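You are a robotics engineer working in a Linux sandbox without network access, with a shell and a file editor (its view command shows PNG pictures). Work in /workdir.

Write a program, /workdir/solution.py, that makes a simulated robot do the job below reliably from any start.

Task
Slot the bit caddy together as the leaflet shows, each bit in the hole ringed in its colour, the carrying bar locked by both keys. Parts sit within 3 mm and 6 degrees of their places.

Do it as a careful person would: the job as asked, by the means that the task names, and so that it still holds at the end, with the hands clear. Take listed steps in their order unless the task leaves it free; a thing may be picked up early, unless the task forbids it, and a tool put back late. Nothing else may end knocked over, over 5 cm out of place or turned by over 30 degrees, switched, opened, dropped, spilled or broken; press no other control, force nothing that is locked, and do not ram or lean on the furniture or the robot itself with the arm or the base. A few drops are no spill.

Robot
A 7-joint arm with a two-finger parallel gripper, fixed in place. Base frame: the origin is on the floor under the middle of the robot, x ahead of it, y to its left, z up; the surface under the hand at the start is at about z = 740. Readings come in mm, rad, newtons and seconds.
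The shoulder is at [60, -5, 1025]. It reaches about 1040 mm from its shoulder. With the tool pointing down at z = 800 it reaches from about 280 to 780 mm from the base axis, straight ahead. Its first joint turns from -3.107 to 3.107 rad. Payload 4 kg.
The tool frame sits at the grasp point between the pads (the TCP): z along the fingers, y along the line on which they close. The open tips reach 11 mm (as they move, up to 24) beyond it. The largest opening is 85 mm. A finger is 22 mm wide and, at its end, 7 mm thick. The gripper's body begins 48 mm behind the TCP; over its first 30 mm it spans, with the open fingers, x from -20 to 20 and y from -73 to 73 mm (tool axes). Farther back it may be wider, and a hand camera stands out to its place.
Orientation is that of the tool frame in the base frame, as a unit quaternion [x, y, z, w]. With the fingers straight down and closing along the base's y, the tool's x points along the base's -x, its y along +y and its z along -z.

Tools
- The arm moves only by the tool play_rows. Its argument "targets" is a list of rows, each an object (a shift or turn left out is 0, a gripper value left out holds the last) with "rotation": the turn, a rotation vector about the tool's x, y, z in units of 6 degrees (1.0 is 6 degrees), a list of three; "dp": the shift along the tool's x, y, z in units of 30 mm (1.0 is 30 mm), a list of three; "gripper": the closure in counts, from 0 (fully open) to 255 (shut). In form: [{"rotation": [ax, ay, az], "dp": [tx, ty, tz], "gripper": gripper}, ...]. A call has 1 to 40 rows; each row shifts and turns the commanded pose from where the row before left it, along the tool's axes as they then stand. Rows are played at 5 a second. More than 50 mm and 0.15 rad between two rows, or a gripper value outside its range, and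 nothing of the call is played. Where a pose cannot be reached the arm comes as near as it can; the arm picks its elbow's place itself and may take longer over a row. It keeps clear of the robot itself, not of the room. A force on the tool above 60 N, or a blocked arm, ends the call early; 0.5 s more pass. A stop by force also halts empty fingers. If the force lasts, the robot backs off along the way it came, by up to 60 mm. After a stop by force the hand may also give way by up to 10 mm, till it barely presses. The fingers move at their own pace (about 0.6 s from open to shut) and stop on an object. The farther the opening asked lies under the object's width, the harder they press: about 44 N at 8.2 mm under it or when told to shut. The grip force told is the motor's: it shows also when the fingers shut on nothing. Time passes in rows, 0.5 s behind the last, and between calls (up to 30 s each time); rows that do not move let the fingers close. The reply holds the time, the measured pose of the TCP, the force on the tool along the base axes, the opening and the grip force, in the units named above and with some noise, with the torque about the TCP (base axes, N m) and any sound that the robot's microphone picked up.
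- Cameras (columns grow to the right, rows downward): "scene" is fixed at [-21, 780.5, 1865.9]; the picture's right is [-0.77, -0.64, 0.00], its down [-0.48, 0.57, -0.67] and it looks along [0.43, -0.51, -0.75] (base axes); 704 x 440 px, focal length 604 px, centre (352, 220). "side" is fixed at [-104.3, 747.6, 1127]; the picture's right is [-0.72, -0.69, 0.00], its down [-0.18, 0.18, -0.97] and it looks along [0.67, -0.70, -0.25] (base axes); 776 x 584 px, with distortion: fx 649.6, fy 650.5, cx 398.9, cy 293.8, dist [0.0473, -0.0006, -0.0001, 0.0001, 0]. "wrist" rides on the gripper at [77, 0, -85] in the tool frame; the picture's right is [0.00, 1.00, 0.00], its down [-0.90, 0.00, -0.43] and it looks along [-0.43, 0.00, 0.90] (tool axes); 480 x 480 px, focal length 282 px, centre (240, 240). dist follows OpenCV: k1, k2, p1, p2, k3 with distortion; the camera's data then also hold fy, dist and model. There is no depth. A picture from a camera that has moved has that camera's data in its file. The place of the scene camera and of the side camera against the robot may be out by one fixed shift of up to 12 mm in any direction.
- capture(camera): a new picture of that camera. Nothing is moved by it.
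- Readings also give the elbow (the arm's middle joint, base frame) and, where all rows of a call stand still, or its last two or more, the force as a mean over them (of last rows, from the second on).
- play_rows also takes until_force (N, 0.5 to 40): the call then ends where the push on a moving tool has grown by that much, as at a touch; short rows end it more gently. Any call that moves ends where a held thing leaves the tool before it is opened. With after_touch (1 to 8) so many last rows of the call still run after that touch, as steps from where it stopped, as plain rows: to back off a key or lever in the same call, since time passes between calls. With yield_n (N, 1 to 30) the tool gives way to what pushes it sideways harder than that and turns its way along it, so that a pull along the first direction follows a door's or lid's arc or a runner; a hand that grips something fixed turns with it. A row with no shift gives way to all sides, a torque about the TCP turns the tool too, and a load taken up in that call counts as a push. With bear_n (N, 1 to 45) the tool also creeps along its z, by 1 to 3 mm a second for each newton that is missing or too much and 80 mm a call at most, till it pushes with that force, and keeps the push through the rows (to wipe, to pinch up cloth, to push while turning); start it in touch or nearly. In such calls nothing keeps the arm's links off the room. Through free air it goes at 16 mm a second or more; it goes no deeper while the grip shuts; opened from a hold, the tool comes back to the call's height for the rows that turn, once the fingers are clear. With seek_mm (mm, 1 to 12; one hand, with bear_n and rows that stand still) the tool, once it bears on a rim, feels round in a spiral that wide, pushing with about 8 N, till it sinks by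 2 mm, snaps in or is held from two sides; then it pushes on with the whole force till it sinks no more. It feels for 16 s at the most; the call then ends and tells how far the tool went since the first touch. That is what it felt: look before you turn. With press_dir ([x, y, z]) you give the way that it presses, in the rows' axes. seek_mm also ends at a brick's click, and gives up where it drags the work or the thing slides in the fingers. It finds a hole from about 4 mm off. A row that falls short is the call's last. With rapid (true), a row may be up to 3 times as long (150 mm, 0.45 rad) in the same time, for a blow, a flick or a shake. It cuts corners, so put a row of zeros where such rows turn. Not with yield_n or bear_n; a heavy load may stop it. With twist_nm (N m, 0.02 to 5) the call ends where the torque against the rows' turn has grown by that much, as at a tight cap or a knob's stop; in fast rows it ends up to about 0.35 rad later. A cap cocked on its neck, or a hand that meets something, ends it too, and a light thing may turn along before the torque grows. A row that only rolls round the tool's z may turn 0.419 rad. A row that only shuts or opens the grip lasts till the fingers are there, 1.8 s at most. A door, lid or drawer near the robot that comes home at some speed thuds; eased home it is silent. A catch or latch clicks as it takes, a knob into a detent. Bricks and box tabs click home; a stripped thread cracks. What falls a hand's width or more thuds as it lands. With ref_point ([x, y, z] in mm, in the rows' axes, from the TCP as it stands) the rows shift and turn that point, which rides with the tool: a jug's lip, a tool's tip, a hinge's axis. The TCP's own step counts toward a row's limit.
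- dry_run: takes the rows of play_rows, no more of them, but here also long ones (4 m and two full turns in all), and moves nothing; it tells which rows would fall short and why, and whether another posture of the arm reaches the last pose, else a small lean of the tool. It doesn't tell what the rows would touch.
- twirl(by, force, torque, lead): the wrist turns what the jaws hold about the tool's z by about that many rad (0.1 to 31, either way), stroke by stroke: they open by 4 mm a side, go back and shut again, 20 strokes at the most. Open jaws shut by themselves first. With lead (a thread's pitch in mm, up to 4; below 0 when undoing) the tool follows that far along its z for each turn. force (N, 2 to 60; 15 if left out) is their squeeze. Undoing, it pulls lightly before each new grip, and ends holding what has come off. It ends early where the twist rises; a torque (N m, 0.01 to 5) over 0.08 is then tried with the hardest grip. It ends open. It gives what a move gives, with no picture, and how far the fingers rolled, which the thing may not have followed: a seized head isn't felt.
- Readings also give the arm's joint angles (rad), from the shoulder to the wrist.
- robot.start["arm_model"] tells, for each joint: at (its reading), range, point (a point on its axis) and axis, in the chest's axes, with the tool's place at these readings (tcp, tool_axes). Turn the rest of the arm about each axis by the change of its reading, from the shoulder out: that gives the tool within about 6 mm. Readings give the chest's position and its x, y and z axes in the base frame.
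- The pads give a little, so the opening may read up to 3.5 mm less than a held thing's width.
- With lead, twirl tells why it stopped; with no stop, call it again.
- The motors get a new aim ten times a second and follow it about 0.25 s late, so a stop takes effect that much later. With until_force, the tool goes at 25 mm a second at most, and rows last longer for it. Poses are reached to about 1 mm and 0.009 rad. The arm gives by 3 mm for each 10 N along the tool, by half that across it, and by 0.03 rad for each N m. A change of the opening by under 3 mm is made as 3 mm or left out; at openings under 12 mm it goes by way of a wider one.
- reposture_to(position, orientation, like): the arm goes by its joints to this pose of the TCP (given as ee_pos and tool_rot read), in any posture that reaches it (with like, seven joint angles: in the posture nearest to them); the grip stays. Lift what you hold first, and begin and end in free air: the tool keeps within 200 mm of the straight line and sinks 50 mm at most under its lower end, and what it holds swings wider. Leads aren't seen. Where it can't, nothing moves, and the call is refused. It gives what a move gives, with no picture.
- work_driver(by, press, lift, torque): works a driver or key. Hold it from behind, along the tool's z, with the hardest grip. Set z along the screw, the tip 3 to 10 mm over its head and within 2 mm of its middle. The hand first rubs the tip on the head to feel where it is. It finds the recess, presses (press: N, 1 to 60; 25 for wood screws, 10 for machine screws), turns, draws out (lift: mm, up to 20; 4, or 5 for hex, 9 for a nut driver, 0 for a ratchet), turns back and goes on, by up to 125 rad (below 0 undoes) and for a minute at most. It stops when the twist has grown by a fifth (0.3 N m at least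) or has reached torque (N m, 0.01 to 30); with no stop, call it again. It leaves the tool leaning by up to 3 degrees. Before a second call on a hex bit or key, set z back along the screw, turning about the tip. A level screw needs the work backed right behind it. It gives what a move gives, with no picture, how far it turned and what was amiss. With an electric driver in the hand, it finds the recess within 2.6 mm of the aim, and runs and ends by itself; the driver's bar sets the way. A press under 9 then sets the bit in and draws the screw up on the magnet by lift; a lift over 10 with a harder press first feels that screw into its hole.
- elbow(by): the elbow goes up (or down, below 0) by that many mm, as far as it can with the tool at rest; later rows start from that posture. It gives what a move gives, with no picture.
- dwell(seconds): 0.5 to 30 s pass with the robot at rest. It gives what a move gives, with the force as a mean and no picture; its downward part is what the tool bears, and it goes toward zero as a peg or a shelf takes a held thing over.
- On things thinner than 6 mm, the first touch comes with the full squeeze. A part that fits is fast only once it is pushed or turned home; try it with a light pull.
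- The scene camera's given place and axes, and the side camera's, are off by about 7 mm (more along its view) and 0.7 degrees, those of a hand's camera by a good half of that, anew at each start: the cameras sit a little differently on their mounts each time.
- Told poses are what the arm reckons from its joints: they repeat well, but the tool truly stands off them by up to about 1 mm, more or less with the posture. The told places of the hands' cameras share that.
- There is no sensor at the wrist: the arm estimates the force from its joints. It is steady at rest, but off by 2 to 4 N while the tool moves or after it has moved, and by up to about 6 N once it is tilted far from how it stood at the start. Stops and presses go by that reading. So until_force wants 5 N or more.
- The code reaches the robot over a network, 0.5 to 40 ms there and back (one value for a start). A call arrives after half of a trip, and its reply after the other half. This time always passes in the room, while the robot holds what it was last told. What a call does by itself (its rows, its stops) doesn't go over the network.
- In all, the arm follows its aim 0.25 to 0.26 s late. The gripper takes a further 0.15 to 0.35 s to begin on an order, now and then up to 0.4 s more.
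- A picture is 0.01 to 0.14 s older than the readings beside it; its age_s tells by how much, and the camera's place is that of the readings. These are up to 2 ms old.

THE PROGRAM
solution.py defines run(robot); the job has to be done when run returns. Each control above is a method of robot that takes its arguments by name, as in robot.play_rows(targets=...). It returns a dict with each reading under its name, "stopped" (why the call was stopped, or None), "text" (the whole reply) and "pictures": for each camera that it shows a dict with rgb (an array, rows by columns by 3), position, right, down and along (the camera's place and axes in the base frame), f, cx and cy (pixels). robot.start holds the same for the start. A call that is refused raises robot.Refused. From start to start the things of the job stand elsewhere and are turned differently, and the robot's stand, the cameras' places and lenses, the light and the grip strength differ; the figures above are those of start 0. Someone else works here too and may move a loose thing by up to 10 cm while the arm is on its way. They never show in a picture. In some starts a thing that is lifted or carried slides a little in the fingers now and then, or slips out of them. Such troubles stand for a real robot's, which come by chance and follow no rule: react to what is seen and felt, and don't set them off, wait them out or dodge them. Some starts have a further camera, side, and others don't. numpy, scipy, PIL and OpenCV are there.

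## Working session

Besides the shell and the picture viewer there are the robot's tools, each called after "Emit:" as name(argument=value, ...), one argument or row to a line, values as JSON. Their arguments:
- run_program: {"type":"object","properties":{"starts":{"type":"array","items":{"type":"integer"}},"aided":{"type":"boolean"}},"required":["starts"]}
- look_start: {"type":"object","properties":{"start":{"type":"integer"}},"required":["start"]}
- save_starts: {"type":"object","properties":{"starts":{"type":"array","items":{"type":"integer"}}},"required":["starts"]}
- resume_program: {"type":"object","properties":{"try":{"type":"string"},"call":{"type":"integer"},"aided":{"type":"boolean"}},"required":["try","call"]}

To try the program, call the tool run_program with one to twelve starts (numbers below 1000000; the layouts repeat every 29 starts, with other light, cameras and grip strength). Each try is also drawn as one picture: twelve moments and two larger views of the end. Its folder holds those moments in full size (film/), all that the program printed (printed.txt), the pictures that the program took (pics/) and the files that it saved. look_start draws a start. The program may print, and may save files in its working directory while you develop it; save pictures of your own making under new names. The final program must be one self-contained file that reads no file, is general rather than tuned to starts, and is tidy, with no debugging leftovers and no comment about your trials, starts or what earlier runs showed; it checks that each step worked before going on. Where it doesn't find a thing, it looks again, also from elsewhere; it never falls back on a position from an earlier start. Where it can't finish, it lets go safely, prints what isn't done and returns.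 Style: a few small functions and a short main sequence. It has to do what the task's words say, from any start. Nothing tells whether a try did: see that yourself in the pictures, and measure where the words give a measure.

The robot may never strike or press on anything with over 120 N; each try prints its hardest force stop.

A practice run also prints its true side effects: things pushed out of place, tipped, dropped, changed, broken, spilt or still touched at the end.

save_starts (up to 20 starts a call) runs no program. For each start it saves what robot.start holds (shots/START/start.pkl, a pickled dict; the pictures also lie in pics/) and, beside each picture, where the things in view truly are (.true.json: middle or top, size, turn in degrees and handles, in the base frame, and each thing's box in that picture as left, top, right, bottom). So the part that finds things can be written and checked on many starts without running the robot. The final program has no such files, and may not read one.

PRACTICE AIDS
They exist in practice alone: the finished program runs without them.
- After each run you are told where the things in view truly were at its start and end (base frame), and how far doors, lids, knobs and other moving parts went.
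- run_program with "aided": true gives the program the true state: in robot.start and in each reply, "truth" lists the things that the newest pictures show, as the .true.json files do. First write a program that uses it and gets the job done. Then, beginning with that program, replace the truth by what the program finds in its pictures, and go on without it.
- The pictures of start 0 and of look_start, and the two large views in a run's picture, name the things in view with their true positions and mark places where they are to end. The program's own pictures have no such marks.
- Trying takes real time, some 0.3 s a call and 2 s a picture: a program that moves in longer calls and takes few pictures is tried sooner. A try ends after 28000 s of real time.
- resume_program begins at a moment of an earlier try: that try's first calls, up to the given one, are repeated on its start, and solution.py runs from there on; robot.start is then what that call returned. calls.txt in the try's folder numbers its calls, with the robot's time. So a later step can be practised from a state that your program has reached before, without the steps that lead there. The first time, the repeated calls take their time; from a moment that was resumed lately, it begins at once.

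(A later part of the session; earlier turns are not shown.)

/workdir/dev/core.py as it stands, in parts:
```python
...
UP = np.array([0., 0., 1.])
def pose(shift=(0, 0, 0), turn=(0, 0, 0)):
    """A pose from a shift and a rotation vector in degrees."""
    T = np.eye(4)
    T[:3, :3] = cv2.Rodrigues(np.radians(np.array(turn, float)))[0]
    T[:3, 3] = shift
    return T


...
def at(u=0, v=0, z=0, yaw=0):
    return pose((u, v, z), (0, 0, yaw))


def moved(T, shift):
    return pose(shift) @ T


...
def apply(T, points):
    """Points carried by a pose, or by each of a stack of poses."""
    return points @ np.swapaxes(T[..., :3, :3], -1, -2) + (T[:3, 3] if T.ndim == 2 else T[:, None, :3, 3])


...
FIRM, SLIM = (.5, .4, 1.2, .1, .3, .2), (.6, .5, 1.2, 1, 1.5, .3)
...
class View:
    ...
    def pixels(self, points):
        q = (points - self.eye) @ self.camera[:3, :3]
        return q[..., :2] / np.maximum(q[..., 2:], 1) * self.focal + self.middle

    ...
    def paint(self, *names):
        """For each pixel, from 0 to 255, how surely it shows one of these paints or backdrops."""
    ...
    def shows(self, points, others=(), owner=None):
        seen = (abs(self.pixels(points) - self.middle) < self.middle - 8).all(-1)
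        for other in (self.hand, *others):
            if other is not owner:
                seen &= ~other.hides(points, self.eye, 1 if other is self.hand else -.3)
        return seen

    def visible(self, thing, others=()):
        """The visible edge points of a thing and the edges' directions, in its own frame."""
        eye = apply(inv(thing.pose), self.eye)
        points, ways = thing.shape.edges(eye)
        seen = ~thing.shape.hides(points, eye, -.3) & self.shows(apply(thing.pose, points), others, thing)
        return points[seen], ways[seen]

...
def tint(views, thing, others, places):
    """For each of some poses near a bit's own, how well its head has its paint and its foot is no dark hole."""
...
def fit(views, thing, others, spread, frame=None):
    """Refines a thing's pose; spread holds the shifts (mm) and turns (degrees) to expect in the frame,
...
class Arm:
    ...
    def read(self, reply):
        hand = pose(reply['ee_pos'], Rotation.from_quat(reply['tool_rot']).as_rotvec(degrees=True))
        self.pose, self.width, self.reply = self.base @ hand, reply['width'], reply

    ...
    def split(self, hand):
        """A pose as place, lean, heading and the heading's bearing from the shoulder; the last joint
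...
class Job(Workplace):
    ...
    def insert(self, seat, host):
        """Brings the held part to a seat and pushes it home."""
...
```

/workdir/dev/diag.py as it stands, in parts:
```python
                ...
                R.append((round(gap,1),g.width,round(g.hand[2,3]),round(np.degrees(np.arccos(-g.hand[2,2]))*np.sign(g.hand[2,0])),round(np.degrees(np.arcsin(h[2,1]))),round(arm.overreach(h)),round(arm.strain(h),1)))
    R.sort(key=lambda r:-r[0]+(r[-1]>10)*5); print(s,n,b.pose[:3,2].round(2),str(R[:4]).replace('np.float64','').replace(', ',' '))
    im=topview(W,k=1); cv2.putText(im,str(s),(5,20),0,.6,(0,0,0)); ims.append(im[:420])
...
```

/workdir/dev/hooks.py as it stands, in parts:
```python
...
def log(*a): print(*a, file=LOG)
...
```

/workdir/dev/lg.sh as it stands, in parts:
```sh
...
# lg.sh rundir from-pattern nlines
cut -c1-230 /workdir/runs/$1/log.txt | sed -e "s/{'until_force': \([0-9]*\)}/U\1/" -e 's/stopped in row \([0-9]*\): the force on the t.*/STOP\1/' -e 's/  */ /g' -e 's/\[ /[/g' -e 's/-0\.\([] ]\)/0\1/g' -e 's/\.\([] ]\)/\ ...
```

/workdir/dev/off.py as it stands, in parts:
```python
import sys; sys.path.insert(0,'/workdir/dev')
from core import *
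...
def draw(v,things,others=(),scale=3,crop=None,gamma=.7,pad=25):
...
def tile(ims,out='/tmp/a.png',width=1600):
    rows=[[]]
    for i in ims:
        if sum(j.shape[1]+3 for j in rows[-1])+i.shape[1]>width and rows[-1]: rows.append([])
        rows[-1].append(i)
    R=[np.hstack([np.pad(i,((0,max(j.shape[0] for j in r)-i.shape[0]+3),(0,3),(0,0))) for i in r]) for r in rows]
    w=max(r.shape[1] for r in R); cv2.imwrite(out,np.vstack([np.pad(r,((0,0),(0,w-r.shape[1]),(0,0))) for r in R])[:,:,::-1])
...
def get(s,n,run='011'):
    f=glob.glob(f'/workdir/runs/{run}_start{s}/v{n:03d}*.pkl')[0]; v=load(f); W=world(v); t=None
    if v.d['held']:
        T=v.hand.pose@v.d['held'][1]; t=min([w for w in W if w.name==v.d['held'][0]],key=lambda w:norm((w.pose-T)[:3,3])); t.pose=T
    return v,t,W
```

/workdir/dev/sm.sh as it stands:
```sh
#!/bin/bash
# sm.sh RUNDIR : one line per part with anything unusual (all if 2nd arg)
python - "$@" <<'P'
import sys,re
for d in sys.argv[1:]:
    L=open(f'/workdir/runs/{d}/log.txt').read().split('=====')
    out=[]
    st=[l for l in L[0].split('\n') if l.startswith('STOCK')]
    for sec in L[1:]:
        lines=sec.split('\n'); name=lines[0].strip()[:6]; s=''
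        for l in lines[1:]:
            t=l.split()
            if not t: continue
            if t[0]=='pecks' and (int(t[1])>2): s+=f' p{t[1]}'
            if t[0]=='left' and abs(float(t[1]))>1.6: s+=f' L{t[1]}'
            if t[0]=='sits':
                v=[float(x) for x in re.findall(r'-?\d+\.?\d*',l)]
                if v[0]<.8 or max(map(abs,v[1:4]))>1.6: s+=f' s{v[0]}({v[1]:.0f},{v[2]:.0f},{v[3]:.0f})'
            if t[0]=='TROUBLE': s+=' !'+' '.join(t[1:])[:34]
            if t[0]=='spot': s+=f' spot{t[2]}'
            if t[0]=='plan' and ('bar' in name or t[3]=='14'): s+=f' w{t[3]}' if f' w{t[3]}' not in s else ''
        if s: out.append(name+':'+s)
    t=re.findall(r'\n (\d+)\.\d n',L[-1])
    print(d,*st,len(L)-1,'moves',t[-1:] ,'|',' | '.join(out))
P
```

Emit:
run_program(
  starts=[290,291,292,294,295,296,298,299,301,302],
  aided=true,
)

```text
start 290: the program ran to its end; ended at 1270 s after 711 calls; force stops 0; side effects: none; picture: runs/016_start290/film.png
truly, at the start (base frame, mm): gable end middle [495.0, 460.0, 826.0], turned 0.0 degrees; long side rail middle [620.0, 345.0, 772.0], turned -90.0 degrees; gable end middle [495.0, 405.0, 826.0], turned 0.0 degrees; long side rail middle [680.0, 345.0, 772.0], turned -90.0 degrees; tenoned rail middle [683.0, 35.0, 782.0], turned -90.0 degrees; cross divider middle [495.0, 350.0, 772.0], turned 0.0 degrees; cross divider middle [495.0, 297.0, 772.0], turned 0.0 degrees; cross divider middle [495.0, 244.0, 772.0], turned 0.0 degrees; white boring bit middle [615.0, -244.0, 795.0], turned -90.0 degrees; yellow boring bit middle [545.0, -306.0, 795.0], turned -90.0 degrees; orange boring bit middle [615.0, -368.0, 795.0], turned -90.0 degrees; red boring bit middle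 [545.0, -182.0, 795.0], turned -90.0 degrees; green boring bit middle [552.0, -408.0, 760.0], turned -100.0 degrees; blue boring bit middle [670.0, -160.0, 761.0], turned 137.0 degrees; purple boring bit middle [545.0, -244.0, 795.0], turned -90.0 degrees; black boring bit middle [615.0, -306.0, 795.0], turned -90.0 degrees
truly, at the end (base frame, mm): gable end middle [550.0, -77.0, 830.0], turned 0.0 degrees; long side rail middle [494.0, 35.0, 796.0], turned -90.0 degrees; gable end middle [550.0, 147.0, 830.0], turned 0.0 degrees; long side rail middle [606.0, 35.0, 796.0], turned -90.0 degrees; tenoned rail middle [550.0, 35.0, 786.0], turned -90.0 degrees; cross divider middle [550.0, 91.0, 796.0], turned 0.0 degrees; cross divider middle [550.0, -21.0, 796.0], turned 0.0 degrees; cross divider middle [550.0, 35.0, 796.0], turned 0.0 degrees; white boring bit middle [522.0, 119.0, 799.0], turned -150.0 degrees; yellow boring bit middle [523.0, 63.0, 799.0], turned -45.0 degrees; orange boring bit middle [523.0, 7.0, 799.0], turned -43.0 degrees; red boring bit middle [522.0, -49.0, 799.0], turned 0.0 degrees; green boring bit middle [579.0, 119.0, 799.0], turned 101.0 degrees; blue boring bit middle [578.0, 63.0, 799.0], turned 154.0 degrees; purple boring bit middle [579.0, 7.0, 799.0], turned -45.0 degrees; black boring bit middle [579.0, -49.0, 799.0], turned -15.0 degrees
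Trying again: the blue is not where it was.
Trying again: the blue is not where it was.
Trying again: the arm was stopped on its way.
Trying again: the arm was stopped on its way.
The caddy is complete.

start 291: the program ran to its end; ended at 1345 s after 761 calls; force stops 0; side effects: none; picture: runs/016_start291/film.png
truly, at the start (base frame, mm): gable end middle [495.0, 360.0, 826.0], turned 0.0 degrees; long side rail middle [620.0, 245.0, 772.0], turned -90.0 degrees; gable end middle [495.0, 305.0, 826.0], turned 0.0 degrees; long side rail middle [680.0, 245.0, 772.0], turned -90.0 degrees; tenoned rail middle [683.0, -65.0, 782.0], turned -90.0 degrees; cross divider middle [495.0, 250.0, 772.0], turned 0.0 degrees; cross divider middle [495.0, 197.0, 772.0], turned 0.0 degrees; cross divider middle [495.0, 144.0, 772.0], turned 0.0 degrees; white boring bit middle [615.0, -344.0, 795.0], turned -90.0 degrees; yellow boring bit middle [545.0, -406.0, 795.0], turned -90.0 degrees; orange boring bit middle [615.0, -468.0, 795.0], turned -90.0 degrees; red boring bit middle [545.0, -282.0, 795.0], turned -90.0 degrees; green boring bit middle [477.0, -507.0, 758.0], turned 170.0 degrees; blue boring bit middle [666.0, -278.0, 761.0], turned -2.0 degrees; purple boring bit middle [494.0, -316.0, 762.0], turned -168.0 degrees; black boring bit middle [666.0, -368.0, 764.0], turned -42.0 degrees
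truly, at the end (base frame, mm): gable end middle [551.0, -177.0, 830.0], turned 0.0 degrees; long side rail middle [606.0, -65.0, 796.0], turned 90.0 degrees; gable end middle [550.0, 47.0, 830.0], turned 0.0 degrees; long side rail middle [494.0, -65.0, 796.0], turned 90.0 degrees; tenoned rail middle [550.0, -65.0, 786.0], turned -90.0 degrees; cross divider middle [550.0, -9.0, 796.0], turned 0.0 degrees; cross divider middle [550.0, -65.0, 796.0], turned 0.0 degrees; cross divider middle [550.0, -121.0, 796.0], turned 0.0 degrees; white boring bit middle [522.0, 19.0, 799.0], turned -165.0 degrees; yellow boring bit middle [523.0, -37.0, 799.0], turned -77.0 degrees; orange boring bit middle [522.0, -93.0, 799.0], turned -90.0 degrees; red boring bit middle [523.0, -149.0, 799.0], turned 0.0 degrees; green boring bit middle [578.0, 19.0, 799.0], turned 39.0 degrees; blue boring bit middle [578.0, -37.0, 799.0], turned 47.0 degrees; purple boring bit middle [578.0, -93.0, 799.0], turned 110.0 degrees; black boring bit middle [579.0, -149.0, 799.0], turned -34.0 degrees
Trying again: the black is not where it was.
Trying again: the green does not go in.
Trying again: the yellow is not where it was.
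The caddy is complete.

start 292: the program ran to its end; ended at 984 s after 569 calls; force stops 0; side effects: none; picture: runs/016_start292/film.png
truly, at the start (base frame, mm): gable end middle [495.0, 360.0, 826.0], turned 0.0 degrees; long side rail middle [620.0, 245.0, 772.0], turned -90.0 degrees; gable end middle [495.0, 305.0, 826.0], turned 0.0 degrees; long side rail middle [680.0, 245.0, 772.0], turned -90.0 degrees; tenoned rail middle [683.0, -65.0, 782.0], turned -90.0 degrees; cross divider middle [495.0, 250.0, 772.0], turned 0.0 degrees; cross divider middle [495.0, 197.0, 772.0], turned 0.0 degrees; cross divider middle [495.0, 144.0, 772.0], turned 0.0 degrees; white boring bit middle [615.0, -344.0, 795.0], turned -90.0 degrees; yellow boring bit middle [545.0, -406.0, 795.0], turned -90.0 degrees; orange boring bit middle [615.0, -468.0, 795.0], turned -90.0 degrees; red boring bit middle [545.0, -282.0, 795.0], turned -90.0 degrees; green boring bit middle [501.0, -486.0, 760.0], turned 47.0 degrees; blue boring bit middle [615.0, -282.0, 795.0], turned -90.0 degrees; purple boring bit middle [502.0, -328.0, 762.0], turned -1.0 degrees; black boring bit middle [640.0, -416.0, 795.0], turned -5.0 degrees
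truly, at the end (base frame, mm): gable end middle [550.0, 47.0, 830.0], turned 0.0 degrees; long side rail middle [494.0, -65.0, 796.0], turned 90.0 degrees; gable end middle [550.0, -177.0, 830.0], turned 0.0 degrees; long side rail middle [606.0, -65.0, 796.0], turned 90.0 degrees; tenoned rail middle [550.0, -65.0, 786.0], turned -90.0 degrees; cross divider middle [550.0, -65.0, 796.0], turned 0.0 degrees; cross divider middle [550.0, -121.0, 796.0], turned 0.0 degrees; cross divider middle [551.0, -9.0, 796.0], turned 0.0 degrees; white boring bit middle [522.0, 19.0, 799.0], turned -165.0 degrees; yellow boring bit middle [522.0, -37.0, 799.0], turned -60.0 degrees; orange boring bit middle [522.0, -93.0, 799.0], turned -90.0 degrees; red boring bit middle [522.0, -149.0, 799.0], turned 0.0 degrees; green boring bit middle [579.0, 19.0, 799.0], turned 60.0 degrees; blue boring bit middle [578.0, -37.0, 799.0], turned -60.0 degrees; purple boring bit middle [577.0, -94.0, 800.0], turned 115.0 degrees; black boring bit middle [578.0, -149.0, 799.0], turned -20.0 degrees
The caddy is complete.

start 294: the program ran to its end; ended at 1081 s after 636 calls; force stops 0; side effects: none; picture: runs/016_start294/film.png
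truly, at the start (base frame, mm): gable end middle [495.0, 510.0, 826.0], turned 0.0 degrees; long side rail middle [620.0, 395.0, 772.0], turned -90.0 degrees; gable end middle [495.0, 455.0, 826.0], turned 0.0 degrees; long side rail middle [680.0, 395.0, 772.0], turned -90.0 degrees; tenoned rail middle [683.0, 85.0, 782.0], turned -90.0 degrees; cross divider middle [495.0, 400.0, 772.0], turned 0.0 degrees; cross divider middle [495.0, 347.0, 772.0], turned 0.0 degrees; cross divider middle [495.0, 294.0, 772.0], turned 0.0 degrees; white boring bit middle [615.0, -194.0, 795.0], turned -90.0 degrees; yellow boring bit middle [545.0, -256.0, 795.0], turned -90.0 degrees; orange boring bit middle [615.0, -318.0, 795.0], turned -90.0 degrees; red boring bit middle [545.0, -132.0, 795.0], turned -90.0 degrees; green boring bit middle [463.0, -294.0, 760.0], turned -32.0 degrees; blue boring bit middle [658.0, -152.0, 761.0], turned 23.0 degrees; purple boring bit middle [545.0, -194.0, 795.0], turned -90.0 degrees; black boring bit middle [615.0, -256.0, 795.0], turned -90.0 degrees
truly, at the end (base frame, mm): gable end middle [549.0, 197.0, 830.0], turned 0.0 degrees; long side rail middle [606.0, 86.0, 796.0], turned -90.0 degrees; gable end middle [550.0, -27.0, 830.0], turned 0.0 degrees; long side rail middle [494.0, 86.0, 796.0], turned -90.0 degrees; tenoned rail middle [550.0, 86.0, 786.0], turned -90.0 degrees; cross divider middle [550.0, 141.0, 796.0], turned 0.0 degrees; cross divider middle [550.0, 30.0, 796.0], turned 0.0 degrees; cross divider middle [550.0, 85.0, 796.0], turned 0.0 degrees; white boring bit middle [522.0, 169.0, 799.0], turned -165.0 degrees; yellow boring bit middle [522.0, 113.0, 799.0], turned -101.0 degrees; orange boring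 bit middle [522.0, 57.0, 799.0], turned -45.0 degrees; red boring bit middle [522.0, 1.0, 799.0], turned 0.0 degrees; green boring bit middle [577.0, 169.0, 799.0], turned 62.0 degrees; blue boring bit middle [578.0, 113.0, 799.0], turned 43.0 degrees; purple boring bit middle [578.0, 57.0, 799.0], turned -45.0 degrees; black boring bit middle [578.0, 2.0, 799.0], turned -15.0 degrees
The yellow does not sit yet.
The caddy is complete.

start 295: the program ran to its end; ended at 1192 s after 682 calls; force stops 0; side effects: none; picture: runs/016_start295/film.png
truly, at the start (base frame, mm): gable end middle [495.0, 460.0, 826.0], turned 0.0 degrees; long side rail middle [620.0, 345.0, 772.0], turned -90.0 degrees; gable end middle [495.0, 405.0, 826.0], turned 0.0 degrees; long side rail middle [680.0, 345.0, 772.0], turned -90.0 degrees; tenoned rail middle [683.0, 35.0, 782.0], turned -90.0 degrees; cross divider middle [495.0, 350.0, 772.0], turned 0.0 degrees; cross divider middle [495.0, 297.0, 772.0], turned 0.0 degrees; cross divider middle [495.0, 244.0, 772.0], turned 0.0 degrees; white boring bit middle [615.0, -244.0, 795.0], turned -90.0 degrees; yellow boring bit middle [545.0, -306.0, 795.0], turned -90.0 degrees; orange boring bit middle [615.0, -368.0, 795.0], turned -90.0 degrees; red boring bit middle [545.0, -182.0, 795.0], turned -90.0 degrees; green boring bit middle [514.0, -402.0, 760.0], turned -135.0 degrees; blue boring bit middle [663.0, -178.0, 761.0], turned -128.0 degrees; purple boring bit middle [545.0, -244.0, 795.0], turned -90.0 degrees; black boring bit middle [667.0, -302.0, 764.0], turned -178.0 degrees
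truly, at the end (base frame, mm): gable end middle [550.0, 147.0, 830.0], turned 0.0 degrees; long side rail middle [494.0, 35.0, 796.0], turned -90.0 degrees; gable end middle [551.0, -77.0, 830.0], turned 0.0 degrees; long side rail middle [606.0, 36.0, 796.0], turned -90.0 degrees; tenoned rail middle [550.0, 35.0, 786.0], turned -90.0 degrees; cross divider middle [550.0, -20.0, 796.0], turned 0.0 degrees; cross divider middle [550.0, 36.0, 796.0], turned 0.0 degrees; cross divider middle [550.0, 92.0, 796.0], turned 0.0 degrees; white boring bit middle [522.0, 119.0, 799.0], turned -135.0 degrees; yellow boring bit middle [522.0, 63.0, 799.0], turned -75.0 degrees; orange boring bit middle [523.0, 8.0, 799.0], turned -18.0 degrees; red boring bit middle [523.0, -49.0, 799.0], turned 0.0 degrees; green boring bit middle [578.0, 119.0, 799.0], turned -99.0 degrees; blue boring bit middle [578.0, 64.0, 799.0], turned 102.0 degrees; purple boring bit middle [579.0, 7.0, 799.0], turned -90.0 degrees; black boring bit middle [579.0, -48.0, 799.0], turned -169.0 degrees
The orange does not sit yet.
The caddy is complete.

start 296: the program ran to its end; ended at 1412 s after 797 calls; force stops 0; side effects: none; picture: runs/016_start296/film.png
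truly, at the start (base frame, mm): gable end middle [495.0, 460.0, 826.0], turned 0.0 degrees; long side rail middle [620.0, 345.0, 772.0], turned -90.0 degrees; gable end middle [495.0, 405.0, 826.0], turned 0.0 degrees; long side rail middle [680.0, 345.0, 772.0], turned -90.0 degrees; tenoned rail middle [683.0, 35.0, 782.0], turned -90.0 degrees; cross divider middle [495.0, 350.0, 772.0], turned 0.0 degrees; cross divider middle [495.0, 297.0, 772.0], turned 0.0 degrees; cross divider middle [495.0, 244.0, 772.0], turned 0.0 degrees; white boring bit middle [615.0, -244.0, 795.0], turned -90.0 degrees; yellow boring bit middle [545.0, -306.0, 795.0], turned -90.0 degrees; orange boring bit middle [615.0, -368.0, 795.0], turned -90.0 degrees; red boring bit middle [545.0, -182.0, 795.0], turned -90.0 degrees; green boring bit middle [458.0, -422.0, 756.0], turned 29.0 degrees; blue boring bit middle [615.0, -182.0, 795.0], turned -90.0 degrees; purple boring bit middle [545.0, -244.0, 795.0], turned -90.0 degrees; black boring bit middle [615.0, -306.0, 795.0], turned -90.0 degrees
truly, at the end (base frame, mm): gable end middle [550.0, -77.0, 830.0], turned 0.0 degrees; long side rail middle [606.0, 36.0, 796.0], turned -90.0 degrees; gable end middle [550.0, 147.0, 830.0], turned 0.0 degrees; long side rail middle [494.0, 35.0, 796.0], turned -90.0 degrees; tenoned rail middle [550.0, 36.0, 786.0], turned -90.0 degrees; cross divider middle [550.0, 91.0, 796.0], turned 0.0 degrees; cross divider middle [550.0, -21.0, 796.0], turned 0.0 degrees; cross divider middle [550.0, 36.0, 796.0], turned 0.0 degrees; white boring bit middle [522.0, 119.0, 799.0], turned -150.0 degrees; yellow boring bit middle [522.0, 63.0, 799.0], turned -60.0 degrees; orange boring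 bit middle [522.0, 7.0, 799.0], turned 33.0 degrees; red boring bit middle [522.0, -49.0, 799.0], turned 45.0 degrees; green boring bit middle [578.0, 119.0, 799.0], turned 49.0 degrees; blue boring bit middle [578.0, 63.0, 799.0], turned -90.0 degrees; purple boring bit middle [578.0, 7.0, 799.0], turned -45.0 degrees; black boring bit middle [578.0, -49.0, 799.0], turned -15.0 degrees
Trying again: the arm was stopped on its way.
The orange does not sit yet.
Trying again: the fingers missed the orange.
Trying again: the fingers missed the orange.
The caddy is complete.

start 298: the program ran to its end; ended at 1051 s after 603 calls; force stops 0; side effects: none; picture: runs/016_start298/film.png
truly, at the start (base frame, mm): gable end middle [495.0, 410.0, 826.0], turned 0.0 degrees; long side rail middle [620.0, 295.0, 772.0], turned -90.0 degrees; gable end middle [495.0, 355.0, 826.0], turned 0.0 degrees; long side rail middle [680.0, 295.0, 772.0], turned -90.0 degrees; tenoned rail middle [683.0, -15.0, 782.0], turned -90.0 degrees; cross divider middle [495.0, 300.0, 772.0], turned 0.0 degrees; cross divider middle [495.0, 247.0, 772.0], turned 0.0 degrees; cross divider middle [495.0, 194.0, 772.0], turned 0.0 degrees; white boring bit middle [615.0, -294.0, 795.0], turned -90.0 degrees; yellow boring bit middle [545.0, -356.0, 795.0], turned -90.0 degrees; orange boring bit middle [615.0, -418.0, 795.0], turned -90.0 degrees; red boring bit middle [545.0, -232.0, 795.0], turned -90.0 degrees; green boring bit middle [464.0, -434.0, 760.0], turned -105.0 degrees; blue boring bit middle [675.0, -214.0, 761.0], turned -44.0 degrees; purple boring bit middle [545.0, -294.0, 795.0], turned -90.0 degrees; black boring bit middle [615.0, -356.0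, 795.0], turned -90.0 degrees
truly, at the end (base frame, mm): gable end middle [550.0, 97.0, 830.0], turned 0.0 degrees; long side rail middle [495.0, -15.0, 796.0], turned 90.0 degrees; gable end middle [550.0, -127.0, 830.0], turned 0.0 degrees; long side rail middle [607.0, -14.0, 796.0], turned 90.0 degrees; tenoned rail middle [551.0, -15.0, 786.0], turned -90.0 degrees; cross divider middle [551.0, 41.0, 796.0], turned 0.0 degrees; cross divider middle [551.0, -15.0, 796.0], turned 0.0 degrees; cross divider middle [551.0, -71.0, 796.0], turned 0.0 degrees; white boring bit middle [522.0, 69.0, 799.0], turned -165.0 degrees; yellow boring bit middle [522.0, 13.0, 799.0], turned -30.0 degrees; orange boring bit middle [523.0, -43.0, 799.0], turned -75.0 degrees; red boring bit middle [523.0, -99.0, 799.0], turned 0.0 degrees; green boring bit middle [579.0, 69.0, 799.0], turned -86.0 degrees; blue boring bit middle [579.0, 13.0, 799.0], turned -22.0 degrees; purple boring bit middle [577.0, -42.0, 800.0], turned -45.0 degrees; black boring bit middle [579.0, -99.0, 799.0], turned 30.0 degrees
Trying again: the tenoned rail is not where it was.
The caddy is complete.

start 299: the program ran to its end; ended at 1495 s after 847 calls; force stops 0; side effects: none; picture: runs/016_start299/film.png
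truly, at the start (base frame, mm): gable end middle [545.0, 410.0, 826.0], turned 0.0 degrees; long side rail middle [670.0, 295.0, 772.0], turned -90.0 degrees; gable end middle [545.0, 355.0, 826.0], turned 0.0 degrees; long side rail middle [730.0, 295.0, 772.0], turned -90.0 degrees; tenoned rail middle [733.0, -15.0, 782.0], turned -90.0 degrees; cross divider middle [545.0, 300.0, 772.0], turned 0.0 degrees; cross divider middle [545.0, 247.0, 772.0], turned 0.0 degrees; cross divider middle [545.0, 194.0, 772.0], turned 0.0 degrees; white boring bit middle [665.0, -294.0, 795.0], turned -90.0 degrees; yellow boring bit middle [595.0, -356.0, 795.0], turned -90.0 degrees; orange boring bit middle [665.0, -418.0, 795.0], turned -90.0 degrees; red boring bit middle [595.0, -232.0, 795.0], turned -90.0 degrees; green boring bit middle [595.0, -418.0, 795.0], turned -90.0 degrees; blue boring bit middle [712.0, -249.0, 761.0], turned -166.0 degrees; purple boring bit middle [550.0, -307.0, 762.0], turned 176.0 degrees; black boring bit middle [711.0, -356.0, 764.0], turned 0.0 degrees
truly, at the end (base frame, mm): gable end middle [600.0, 98.0, 830.0], turned 0.0 degrees; long side rail middle [544.0, -14.0, 796.0], turned 90.0 degrees; gable end middle [600.0, -126.0, 830.0], turned 0.0 degrees; long side rail middle [656.0, -14.0, 796.0], turned 90.0 degrees; tenoned rail middle [601.0, -14.0, 786.0], turned -90.0 degrees; cross divider middle [601.0, -70.0, 796.0], turned 0.0 degrees; cross divider middle [601.0, 42.0, 796.0], turned 0.0 degrees; cross divider middle [601.0, -14.0, 796.0], turned 0.0 degrees; white boring bit middle [572.0, 70.0, 799.0], turned -152.0 degrees; yellow boring bit middle [572.0, 13.0, 799.0], turned 79.0 degrees; orange boring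 bit middle [573.0, -43.0, 799.0], turned -105.0 degrees; red boring bit middle [573.0, -98.0, 799.0], turned 0.0 degrees; green boring bit middle [628.0, 70.0, 799.0], turned -135.0 degrees; blue boring bit middle [629.0, 14.0, 799.0], turned 10.0 degrees; purple boring bit middle [628.0, -42.0, 799.0], turned 46.0 degrees; black boring bit middle [629.0, -98.0, 799.0], turned 125.0 degrees
Trying again: the tenoned rail does not go in.
The yellow does not sit yet.
The yellow does not sit yet.
The caddy is complete.

start 301: the program ran to its end; ended at 1408 s after 823 calls; force stops 0; side effects: none; picture: runs/016_start301/film.png
truly, at the start (base frame, mm): gable end middle [495.0, 410.0, 826.0], turned 0.0 degrees; long side rail middle [620.0, 295.0, 772.0], turned -90.0 degrees; gable end middle [495.0, 355.0, 826.0], turned 0.0 degrees; long side rail middle [680.0, 295.0, 772.0], turned -90.0 degrees; tenoned rail middle [683.0, -15.0, 782.0], turned -90.0 degrees; cross divider middle [495.0, 300.0, 772.0], turned 0.0 degrees; cross divider middle [495.0, 247.0, 772.0], turned 0.0 degrees; cross divider middle [495.0, 194.0, 772.0], turned 0.0 degrees; white boring bit middle [615.0, -294.0, 795.0], turned -90.0 degrees; yellow boring bit middle [545.0, -356.0, 795.0], turned -90.0 degrees; orange boring bit middle [615.0, -418.0, 795.0], turned -90.0 degrees; red boring bit middle [545.0, -232.0, 795.0], turned -90.0 degrees; green boring bit middle [568.0, -461.0, 760.0], turned 81.0 degrees; blue boring bit middle [615.0, -232.0, 795.0], turned -90.0 degrees; purple boring bit middle [488.0, -257.0, 762.0], turned 21.0 degrees; black boring bit middle [615.0, -356.0, 795.0], turned -90.0 degrees
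truly, at the end (base frame, mm): gable end middle [551.0, 98.0, 830.0], turned 0.0 degrees; long side rail middle [494.0, -14.0, 796.0], turned 90.0 degrees; gable end middle [550.0, -127.0, 830.0], turned 0.0 degrees; long side rail middle [606.0, -14.0, 796.0], turned 90.0 degrees; tenoned rail middle [550.0, -14.0, 786.0], turned -90.0 degrees; cross divider middle [550.0, -15.0, 796.0], turned 0.0 degrees; cross divider middle [550.0, -71.0, 796.0], turned 0.0 degrees; cross divider middle [550.0, 41.0, 796.0], turned 0.0 degrees; white boring bit middle [522.0, 69.0, 799.0], turned -125.0 degrees; yellow boring bit middle [522.0, 13.0, 799.0], turned -58.0 degrees; orange boring bit middle [523.0, -43.0, 799.0], turned -120.0 degrees; red boring bit middle [522.0, -98.0, 799.0], turned -132.0 degrees; green boring bit middle [579.0, 69.0, 799.0], turned 94.0 degrees; blue boring bit middle [579.0, 13.0, 799.0], turned -58.0 degrees; purple boring bit middle [579.0, -42.0, 799.0], turned 134.0 degrees; black boring bit middle [579.0, -98.0, 799.0], turned -15.0 degrees
Trying again: the gable does not go in.
The red does not sit yet.
The caddy is complete.

start 302: the program ran to its end; ended at 1252 s after 669 calls; force stops 0; side effects: none; picture: runs/016_start302/film.png
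truly, at the start (base frame, mm): gable end middle [711.0, 10.0, 826.0], turned -45.0 degrees; long side rail middle [718.0, -159.0, 772.0], turned -135.0 degrees; gable end middle [672.0, -28.0, 826.0], turned -45.0 degrees; long side rail middle [760.0, -202.0, 772.0], turned -135.0 degrees; tenoned rail middle [543.0, -423.0, 782.0], turned -135.0 degrees; cross divider middle [633.0, -67.0, 772.0], turned -45.0 degrees; cross divider middle [595.0, -105.0, 772.0], turned -45.0 degrees; cross divider middle [558.0, -142.0, 772.0], turned -45.0 degrees; white boring bit middle [298.0, -572.0, 795.0], turned -135.0 degrees; yellow boring bit middle [204.0, -566.0, 795.0], turned -135.0 degrees; orange boring bit middle [210.0, -660.0, 795.0], turned -135.0 degrees; red boring bit middle [292.0, -479.0, 795.0], turned -135.0 degrees; green boring bit middle [148.0, -667.0, 760.0], turned -146.0 degrees; blue boring bit middle [406.0, -547.0, 761.0], turned 145.0 degrees; purple boring bit middle [248.0, -523.0, 795.0], turned -135.0 degrees; black boring bit middle [294.0, -805.0, 752.0], turned -139.0 degrees
truly, at the end (base frame, mm): gable end middle [528.0, -249.0, 830.0], turned -45.0 degrees; long side rail middle [409.0, -289.0, 796.0], turned -135.0 degrees; gable end middle [370.0, -408.0, 830.0], turned -45.0 degrees; long side rail middle [489.0, -368.0, 796.0], turned -135.0 degrees; tenoned rail middle [449.0, -329.0, 786.0], turned -135.0 degrees; cross divider middle [488.0, -289.0, 796.0], turned -45.0 degrees; cross divider middle [409.0, -368.0, 796.0], turned -45.0 degrees; cross divider middle [449.0, -328.0, 796.0], turned -45.0 degrees; white boring bit middle [488.0, -250.0, 799.0], turned 150.0 degrees; yellow boring bit middle [449.0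, -290.0, 799.0], turned -120.0 degrees; orange boring bit middle [409.0, -329.0, 799.0], turned -81.0 degrees; red boring bit middle [370.0, -368.0, 799.0], turned -45.0 degrees; green boring bit middle [528.0, -289.0, 799.0], turned -18.0 degrees; blue boring bit middle [489.0, -329.0, 799.0], turned 11.0 degrees; purple boring bit middle [449.0, -368.0, 799.0], turned -90.0 degrees; black boring bit middle [409.0, -409.0, 799.0], turned -79.0 degrees
The caddy is complete.
```

```bash
cd /workdir; rm -rf src_016; cp -r src src_016; dev/sm.sh $(cd runs; ls -d 016_*) | sed 's/| bar: w20 | bar: w20//' ; ls runs/016_start290/film | head -20
```

```text
016_start290 STOCK [] 27 moves ['1270'] | blue: L-2.6 s0.55(1,-3,16) spot0.63 | blue: !the blue is not where it was spot0.62 | blue: !the blue is not where it was spot0.63 | green: w14 !the arm was stopped on its way spot0.72 | green: s0.86(2,0,1) | blue: p9 | gable: !the arm was stopped on its way L3.4 s0.91(5,-2,-1) spot0.82 | white: s0.75(1,-0,0) 
016_start291 STOCK [] 27 moves ['1344'] | black: !the black is not where it was spot0.74 | green: !the green does not go in | side r: L2.1 | side r: L-2.0 | yellow: !the yellow is not where it was spot1.03 | white: s0.55(1,2,0) 
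016_start292 STOCK [] 22 moves ['984'] | white: s0.53(0,-0,1)  s1.0(0,-0,-2)
016_start294 STOCK [] 24 moves ['1080'] | yellow: L6.8 s0.37(-1,-1,20) s0.21(-0,0,12) spot0.73 | white: s0.47(1,-1,0)  | key: s0.94(0,-2,1)
016_start295 STOCK [] 25 moves ['1192'] | divide: L-2.6 | orange: L10.5 s0.38(-1,0,1) s0.23(0,-0,6) spot0.76 | orange: L16.0 s0.77(-0,0,19) spot0.79 | yellow: L-2.0 | white: s0.47(0,0,0) 
016_start296 STOCK [] 27 moves ['1411'] | green: !the arm was stopped on its way spot0.65 | green: s0.48(1,4,-1) spot0.69 | green: p6 | orange: L8.9 s0.35(-0,1,11) s0.23(-0,0,5) spot0.44 spot0.55 | orange: !the fingers missed the orange spot0.57 | orange: !the fingers missed the orange spot0.55 spot0.66 | orange: L16.7 s0.65(-0,1,21) spot0.48 spot0.76 | white: s0.51(1,-0,1) 
016_start298 STOCK [] 23 moves ['1051'] | tenone: !the tenoned rail is not where it w spotrail | divide: L-1.8 | purple: s0.89(-2,-1,1) | white: s0.58(0,1,1) 
016_start299 STOCK [] 29 moves ['1494'] | purple: s0.53(10,2,0) spot0.81 | purple: s0.88(2,-1,1) | blue: s0.94(2,-2,-0) | tenone: !the tenoned rail does not go in L3.8 s0.91(-3,1,2) | tenone: s0.93(-2,-0,-1) | side r: s0.91(0,-0,-2) | divide: p3 | yellow: L3.0 s0.45(-2,1,1) s0.23(1,0,3) spot0.73 | yellow: s0.66(-1,-1,1) | yellow: L3.6 s0.36(0,2,0) s0.26(1,0,4) spot0.71 | yellow: L3.6 | white: s0.57(-1,-0,1)  | key: s0.94(-1,-2,1)
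016_start301 STOCK [] 26 moves ['1407'] | green: w14 s0.62(0,1,-1) spot0.76 | gable: !the gable does not go in s0.53(-3,-0,-1) spot0.87 | side r: s0.91(1,1,-3) | divide: L-1.9 | red: L5.0 s0.61(-3,-1,23) s0.4(-2,0,11) spot0.68 | red: s0.76(-1,3,-1) | white: s0.48(1,-0,0)  | key: s0.98(2,-0,-1)
016_start302 STOCK [] 26 moves ['1252'] | black: s0.9(2,0,-0) | black: L7.3 s0.26(1,0,15) spot0.74 | black: L-2.1 | side r: L2.1 | white: s0.53(1,-1,0) 
00_0s.png
01_34s.png
02_58s.png
03_146s.png
04_224s.png
05_295s.png
06_419s.png
07_525s.png
08_730s.png
09_1005s.png
10_1115s.png
11_1270s.png
```

```bash
cd /workdir && cat > dev/ends.py <<'E'
import sys,glob,cv2,numpy as np
ims=[]
for d in sorted(glob.glob(f'/workdir/runs/{sys.argv[1]}_start*')):
    im=cv2.imread(sorted(glob.glob(d+'/film/*'))[-1]); print(d[-8:],im.shape,end='; ')
    ims.append(im)
cv2.imwrite('/tmp/a.png',ims[0])
E
rm -f /tmp/a.png; python dev/ends.py 016; python -c "
import cv2; print(cv2.imread('/workdir/runs/016_start290/film.png').shape)"; ls runs/016_start290 | grep -v pkl
```

```text
start290 (400, 640, 3); start291 (400, 640, 3); start292 (400, 640, 3); start294 (400, 640, 3); start295 (400, 640, 3); start296 (400, 640, 3); start298 (400, 640, 3); start299 (400, 640, 3); start301 (400, 640, 3); start302 (400, 640, 3); (1000, 1280, 3)
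calls.txt
film
film.png
log.txt
pics
printed.txt
solution.py
```

View /workdir/runs/016_start290/film.png

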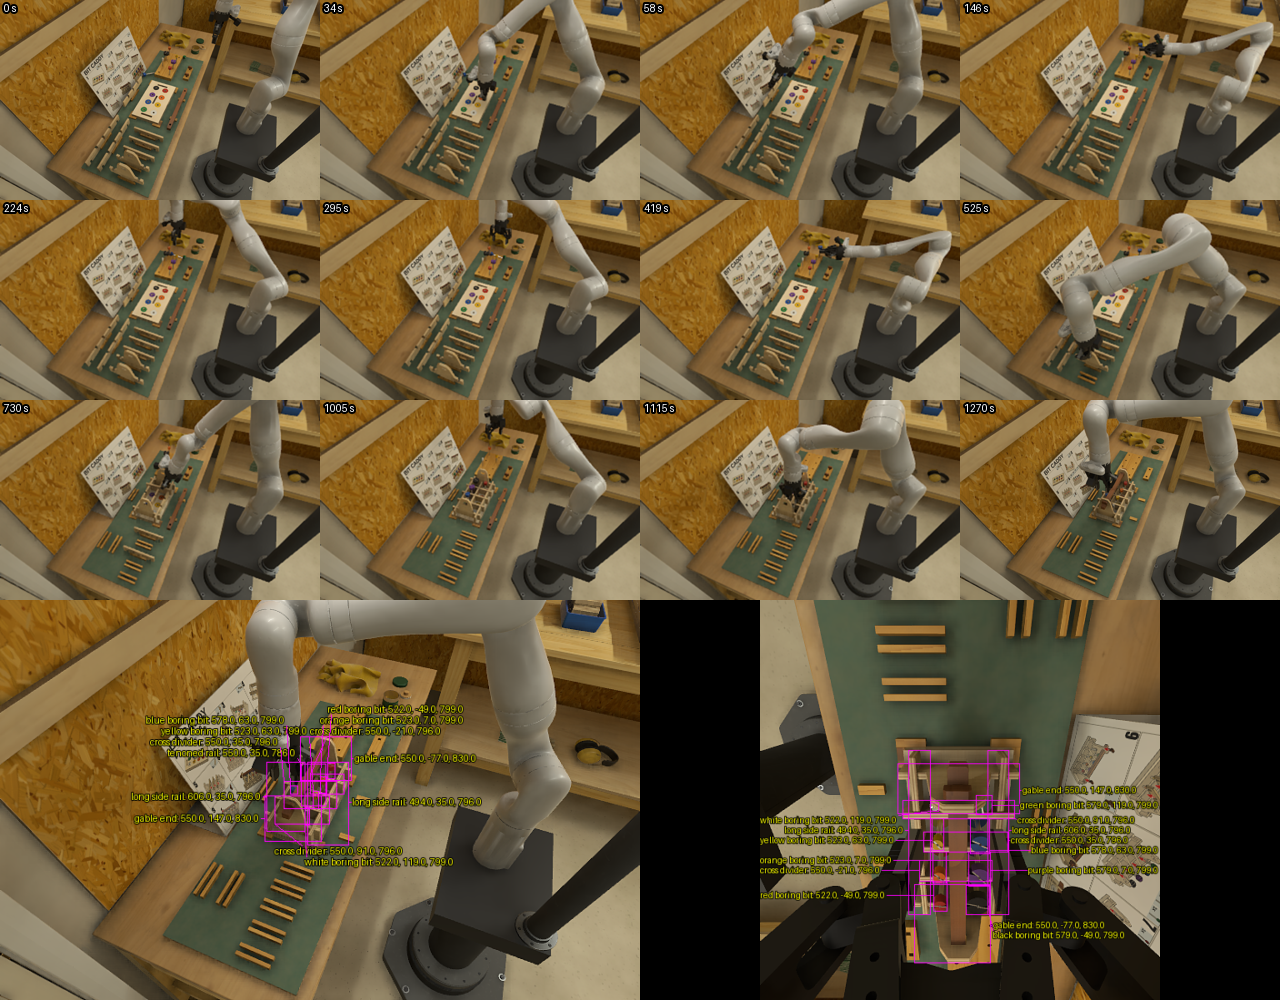

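```bash
cd /workdir && cat > dev/sec.sh <<'E'
#!/bin/bash
# sec.sh RUNDIR NAME NTH [from-pattern] : the log of a part's nth move, without travel lines
python - "$@" <<'P'
import sys,re
d,name,n=sys.argv[1:4]; pat=sys.argv[4] if len(sys.argv)>4 else None; N=int(sys.argv[5]) if len(sys.argv)>5 else 40
S=[s for s in open(f'/workdir/runs/{d}/log.txt').read().split('=====')[1:] if s.split('\n')[0].strip().startswith(name)][int(n)]
L=S.split('\n')
if pat: L=L[max(0,[i for i,l in enumerate(L) if re.search(pat,l)][0]-1):]
out=[];last=None
for l in L:
    if re.search(r' w8[45]\.\d',l) and 'stopped' not in l: continue
    if l.startswith('   T held'):
        if out: out[-1]+=' T'+l[l.index('['):]
        continue
    l=re.sub(r'\]\[[^\]]*\] F','] F',l); l=re.sub(r' +',' ',l).replace("{'until_force': ",'U').replace('}','').replace('the force on the to','').replace('np.float64','').replace('array','').replace('[ ','[')
    if l.startswith(' look') and out: out[-1]+=' '+l.split()[1][:4]; continue
    out.append(l[:150])
print('\n'.join(out[:N]))
P
E
chmod +x dev/sec.sh; dev/sec.sh 016_start294 yellow 0 "measured" 34; echo; dev/sec.sh 016_start295 orange 0 "w1[5-8]\.[0-9] " 22
```

```text
 look v117_yellow
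 measured yellow 0.91 0.92 [-4.74 -341.81 -23.74] [-0. 0. 1.]
 plan 1.2 w 15.0 [0. 0. 86.47] [0. 0. -1.] src [-5. -342. 63. -0. -0. -30. -27.] dst [-28. 28. 66. 0. -0. 0. 14.] 20
 724.0 n2 [15.2 -307.2 137. ] e[-0. -0. -0.1] F[2. -0. 1.] w26.8 
 725.6 n5 [-5. -341.1 108.1] e[0.3 0.4 0.4] F[1. -1. 2.] w26.8  v118
 measured yellow 0.94 0.89 [-4.77 -341.83 -24. ] [-0. 0. 1.]
 728.9 n11 [-4.6 -342.3 61.9] e[0.2 -0.4 -0.6] F[3. 1. 1.] w26.8 U8 
 730.3 n2 [-4.6 -342.3 62.1] e[0.2 -0.4 -0.4] F[3. 1. 1.] w14.3 
 731.6 n4 [-4.8 -342.1 94.7] e[0. -0.2 0.2] F[1. -1. 0.] w14.3  T[-1.3  0.1 42.2] 1
 737.8 n27 [-27. 28.2 105.5] e[0.2 0.2 -0.6] F[2. -1. 2.] w14.3 q[0.3 0.6 0.1 1.6 -0.1 0.9 -0.2]  T[-1.3  0.8 42. ] 1 v119 T[-1.3  0.8 42. ] 1
 host 0.98 [-0.55 -0.33 0.34]
 in hand 0.71 [0.6 0.42 -12.82 -0.35 -3.49 0. ] None
 739.6 n2 [-29.4 28.3 118.5] e[-0.5 0. -0.1] F[1. 1. 0.] w14.3  T[-0.8  0.6 42. ] 3
 743.2 n15 [-29.3 28.2 88.1] e[-0.4 -0.1 -1.1] F[0. 0. 2.] w14.3 U12  T[-0.8  0.6 41.6] 3
 pecks 1 [0. -0. 0.]
 744.7 n5 [-28.7 28. 86. ] e[0.2 -0.3 10.8] F[1. -0. 2.] w14.3 U12 stopped in row 5: o  T[-1.5  0.3 42.5] 2
 left 6.8
 746.0 n2 [-28.7 28. 86. ] e[0.2 -0.3 -0. ] F[1. -0. 2.] w27.3 
 T NEW yellow boring bit [-39. 27. 33.] -66.0 46
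 747.2 n3 [-31.6 28.8 131. ] e[-0.2 0.2 0.1] F[3. 1. 1.] w27.3  v120
 sits 0.37 [-0.93 -1.17 19.92 -0.35 0.09 -0. ]
 748.6 n1 [-31.7 28.6 130.6] e[-0.3 0. -0.3] F[2. -0. 1.] w27.3 
 749.9 n2 [-30.8 28. 130.6] e[0.6 -0.6 -0.3] F[2. -0. 1.] w0.0 
 751.5 n5 [-27.9 27.3 121.2] e[0.1 -0.7 0. ] F[0. -0. 0.] w0.0 
 754.4 n12 [-27.9 27.9 88.3] e[0.1 -0.1 0.1] F[1. 0. 2.] w0.0 U15 
 755.8 n4 [-28.2 27.7 121.7] e[-0.2 -0.3 0.5] F[1. -1. 2.] w0.0 
 756.7 n1 [-28.3 27.5 160.8] e[-0.3 -0.5 -0. ] F[1. 0. 1.] w0.0  v121 v122 v123 v124
 sits 0.21 [-0.22 0.44 11.87 -0.01 0.08 -0. ] v125 v126 v127 v128
 spot yellow 0.73 (([-6.85, 26.34, 1.79]), ([-0.72, 0.02, 0.69]), (0.12))


 786.2 n11 [61. -403.6 61.9] e[0.5 0.2 0.4] F[1. -1. -1.] w30.1 U8 
 787.5 n2 [60.7 -403.4 61.9] e[0.2 0.4 0.4] F[1. -1. -1.] w17.6 
 788.8 n4 [60.2 -404.2 94.4] e[-0.3 -0.4 0.9] F[1. -1. -1.] w17.6  T[ 1.3  0.2 42.4] 0
 794.9 n26 [-29.3 -28.5 107.3] e[-0.1 -0.5 0.5] F[1. -0. -1.] w17.6 q[0.4 0.6 0.5 1.7 -0.3 0.9 0.3]  T[ 0.9  0.7 42.3] 1 v121 T[ 0.9  0.7 42.3] 1
 host 0.96 [0.5 -0.34 1.3 ]
 in hand 0.73 [0.37 -0.18 -6.92 0.09 -1.04 0. ] None
 796.4 n1 [-28. -27.6 115.7] e[0.7 0.9 0.2] F[2. -1. -2.] w17.6  T[ 1.2  0.6 41.7] 2
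 800.1 n16 [-28.9 -28. 85.6] e[-0.2 0.5 0.6] F[1. -1. -0.] w17.6 U12  T[ 1.6  0.3 42.7] 2
 pecks 1 [0. -0. 0.]
 801.4 n5 [-28.9 -28.2 85.5] e[-0.2 0.3 14.5] F[1. -1. -0.] w17.6 U12 stopped in row 4: o  T[ 0.6  1.1 42.5] 1
 left 10.5
 802.8 n2 [-28.9 -28.2 85.5] e[-0.2 0.3 0.5] F[1. -1. -1.] w30.1 
 T NEW orange boring bit [-38. -29. 32.] -82.0 46
 804.1 n4 [-30.4 -27.9 130.1] e[-0.3 0.7 0.1] F[1. -1. 0.] w30.1  v122
 sits 0.38 [-0.69 0.11 1.3 0.48 -0.17 0. ]
 805.4 n1 [-30.5 -28.2 129.9] e[-0.4 0.4 -0.1] F[1. -1. -0.] w30.1 
 806.9 n2 [-30.5 -28.2 130. ] e[-0.4 0.4 0. ] F[1. -1. -0.] w0.0 
 808.4 n5 [-28.7 -28. 121.6] e[-0.7 -0. 0.4] F[1. -1. -0.] w0.0 
 811.3 n12 [-28.2 -27.3 87.8] e[-0.2 0.7 -0.4] F[1. -1. 0.] w0.0 U15 
 812.7 n4 [-28.5 -27.1 120.5] e[-0.5 0.9 -0.7] F[-0. -0. -1.] w0.0 
 813.5 n1 [-28.7 -27.3 160.2] e[-0.7 0.7 -0.6] F[1. -1. -2.] w0.0  v123 v124 v125 v126
 sits 0.23 [0.46 -0.41 5.77 -0.13 -0.13 -0. ] v127 v128 v129 v130
```

```bash
cd /workdir/dev && cat > /tmp/g.py <<'E'
import sys; sys.path.insert(0,'/workdir/dev')
from off import *
import core
ims=[]
for s,n in ((294,119),(295,121),(301,0),(296,0)):
    if not n:
        import re; L=open(f'/workdir/runs/016_start{s}/log.txt').read().split('===== '+('red' if s==301 else 'orange'))[1]
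        n=int(re.findall(r'look v(\d+)',L[:L.index('in hand')])[-1])
    v,t,W=get(s,n,'016'); start=t.pose; hand=v.hand.pose
    frame = at(*apply(hand, 15 * UP), np.degrees(np.arctan2(-hand[0, 1], hand[1, 1])))
    out=[]
    for d in range(0,21,4):
        t.pose=moved(start,-d*UP); sup=fit([v],t,W,SLIM,frame); ti=tint([v],t,W,t.pose[None])[0]
        out.append(f'{d}:{sup/ti:.2f}*{ti:.2f}({len(v.visible(t,W)[0])},{v.shows(apply(t.pose,t.shape.head),W,t).sum()})')
        if d in (0,12):
            px=v.pixels(apply(start,45*UP)); ims.append(draw(v,[t],W,scale=2,crop=(int(px[0])-38,int(px[1])-75,int(px[0])+38,int(px[1])+75)))
    print(s,n,*out)
    ims.append(cv2.resize(np.dstack([v.paint(t.name)]*3)[int(px[1])-75:int(px[1])+75,int(px[0])-38:int(px[0])+38],None,fx=2,fy=2)[::-1,::-1])
tile(ims,width=950)
E
rm -f /tmp/a.png; OMP_NUM_THREADS=1 python /tmp/g.py
```

```text
294 119 0:0.96*0.67(92,12) 4:0.81*0.87(93,12) 8:0.84*0.90(91,12) 12:0.87*0.91(90,12) 16:0.86*0.93(93,12) 20:0.85*0.88(91,12)
295 121 0:0.95*0.71(106,12) 4:0.89*0.94(94,12) 8:0.87*0.93(104,12) 12:0.84*0.94(94,12) 16:0.84*0.96(103,12) 20:0.71*0.90(96,12)
301 135 0:1.00*0.59(94,12) 4:0.86*0.80(90,12) 8:0.86*0.83(90,12) 12:0.82*0.88(90,12) 16:0.81*0.88(90,12) 20:0.83*0.89(92,12)
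296 122 0:0.97*0.78(94,12) 4:0.82*0.94(91,12) 8:0.87*0.98(92,12) 12:0.77*0.99(93,12) 16:0.71*1.00(96,12) 20:0.67*1.00(98,12)
```

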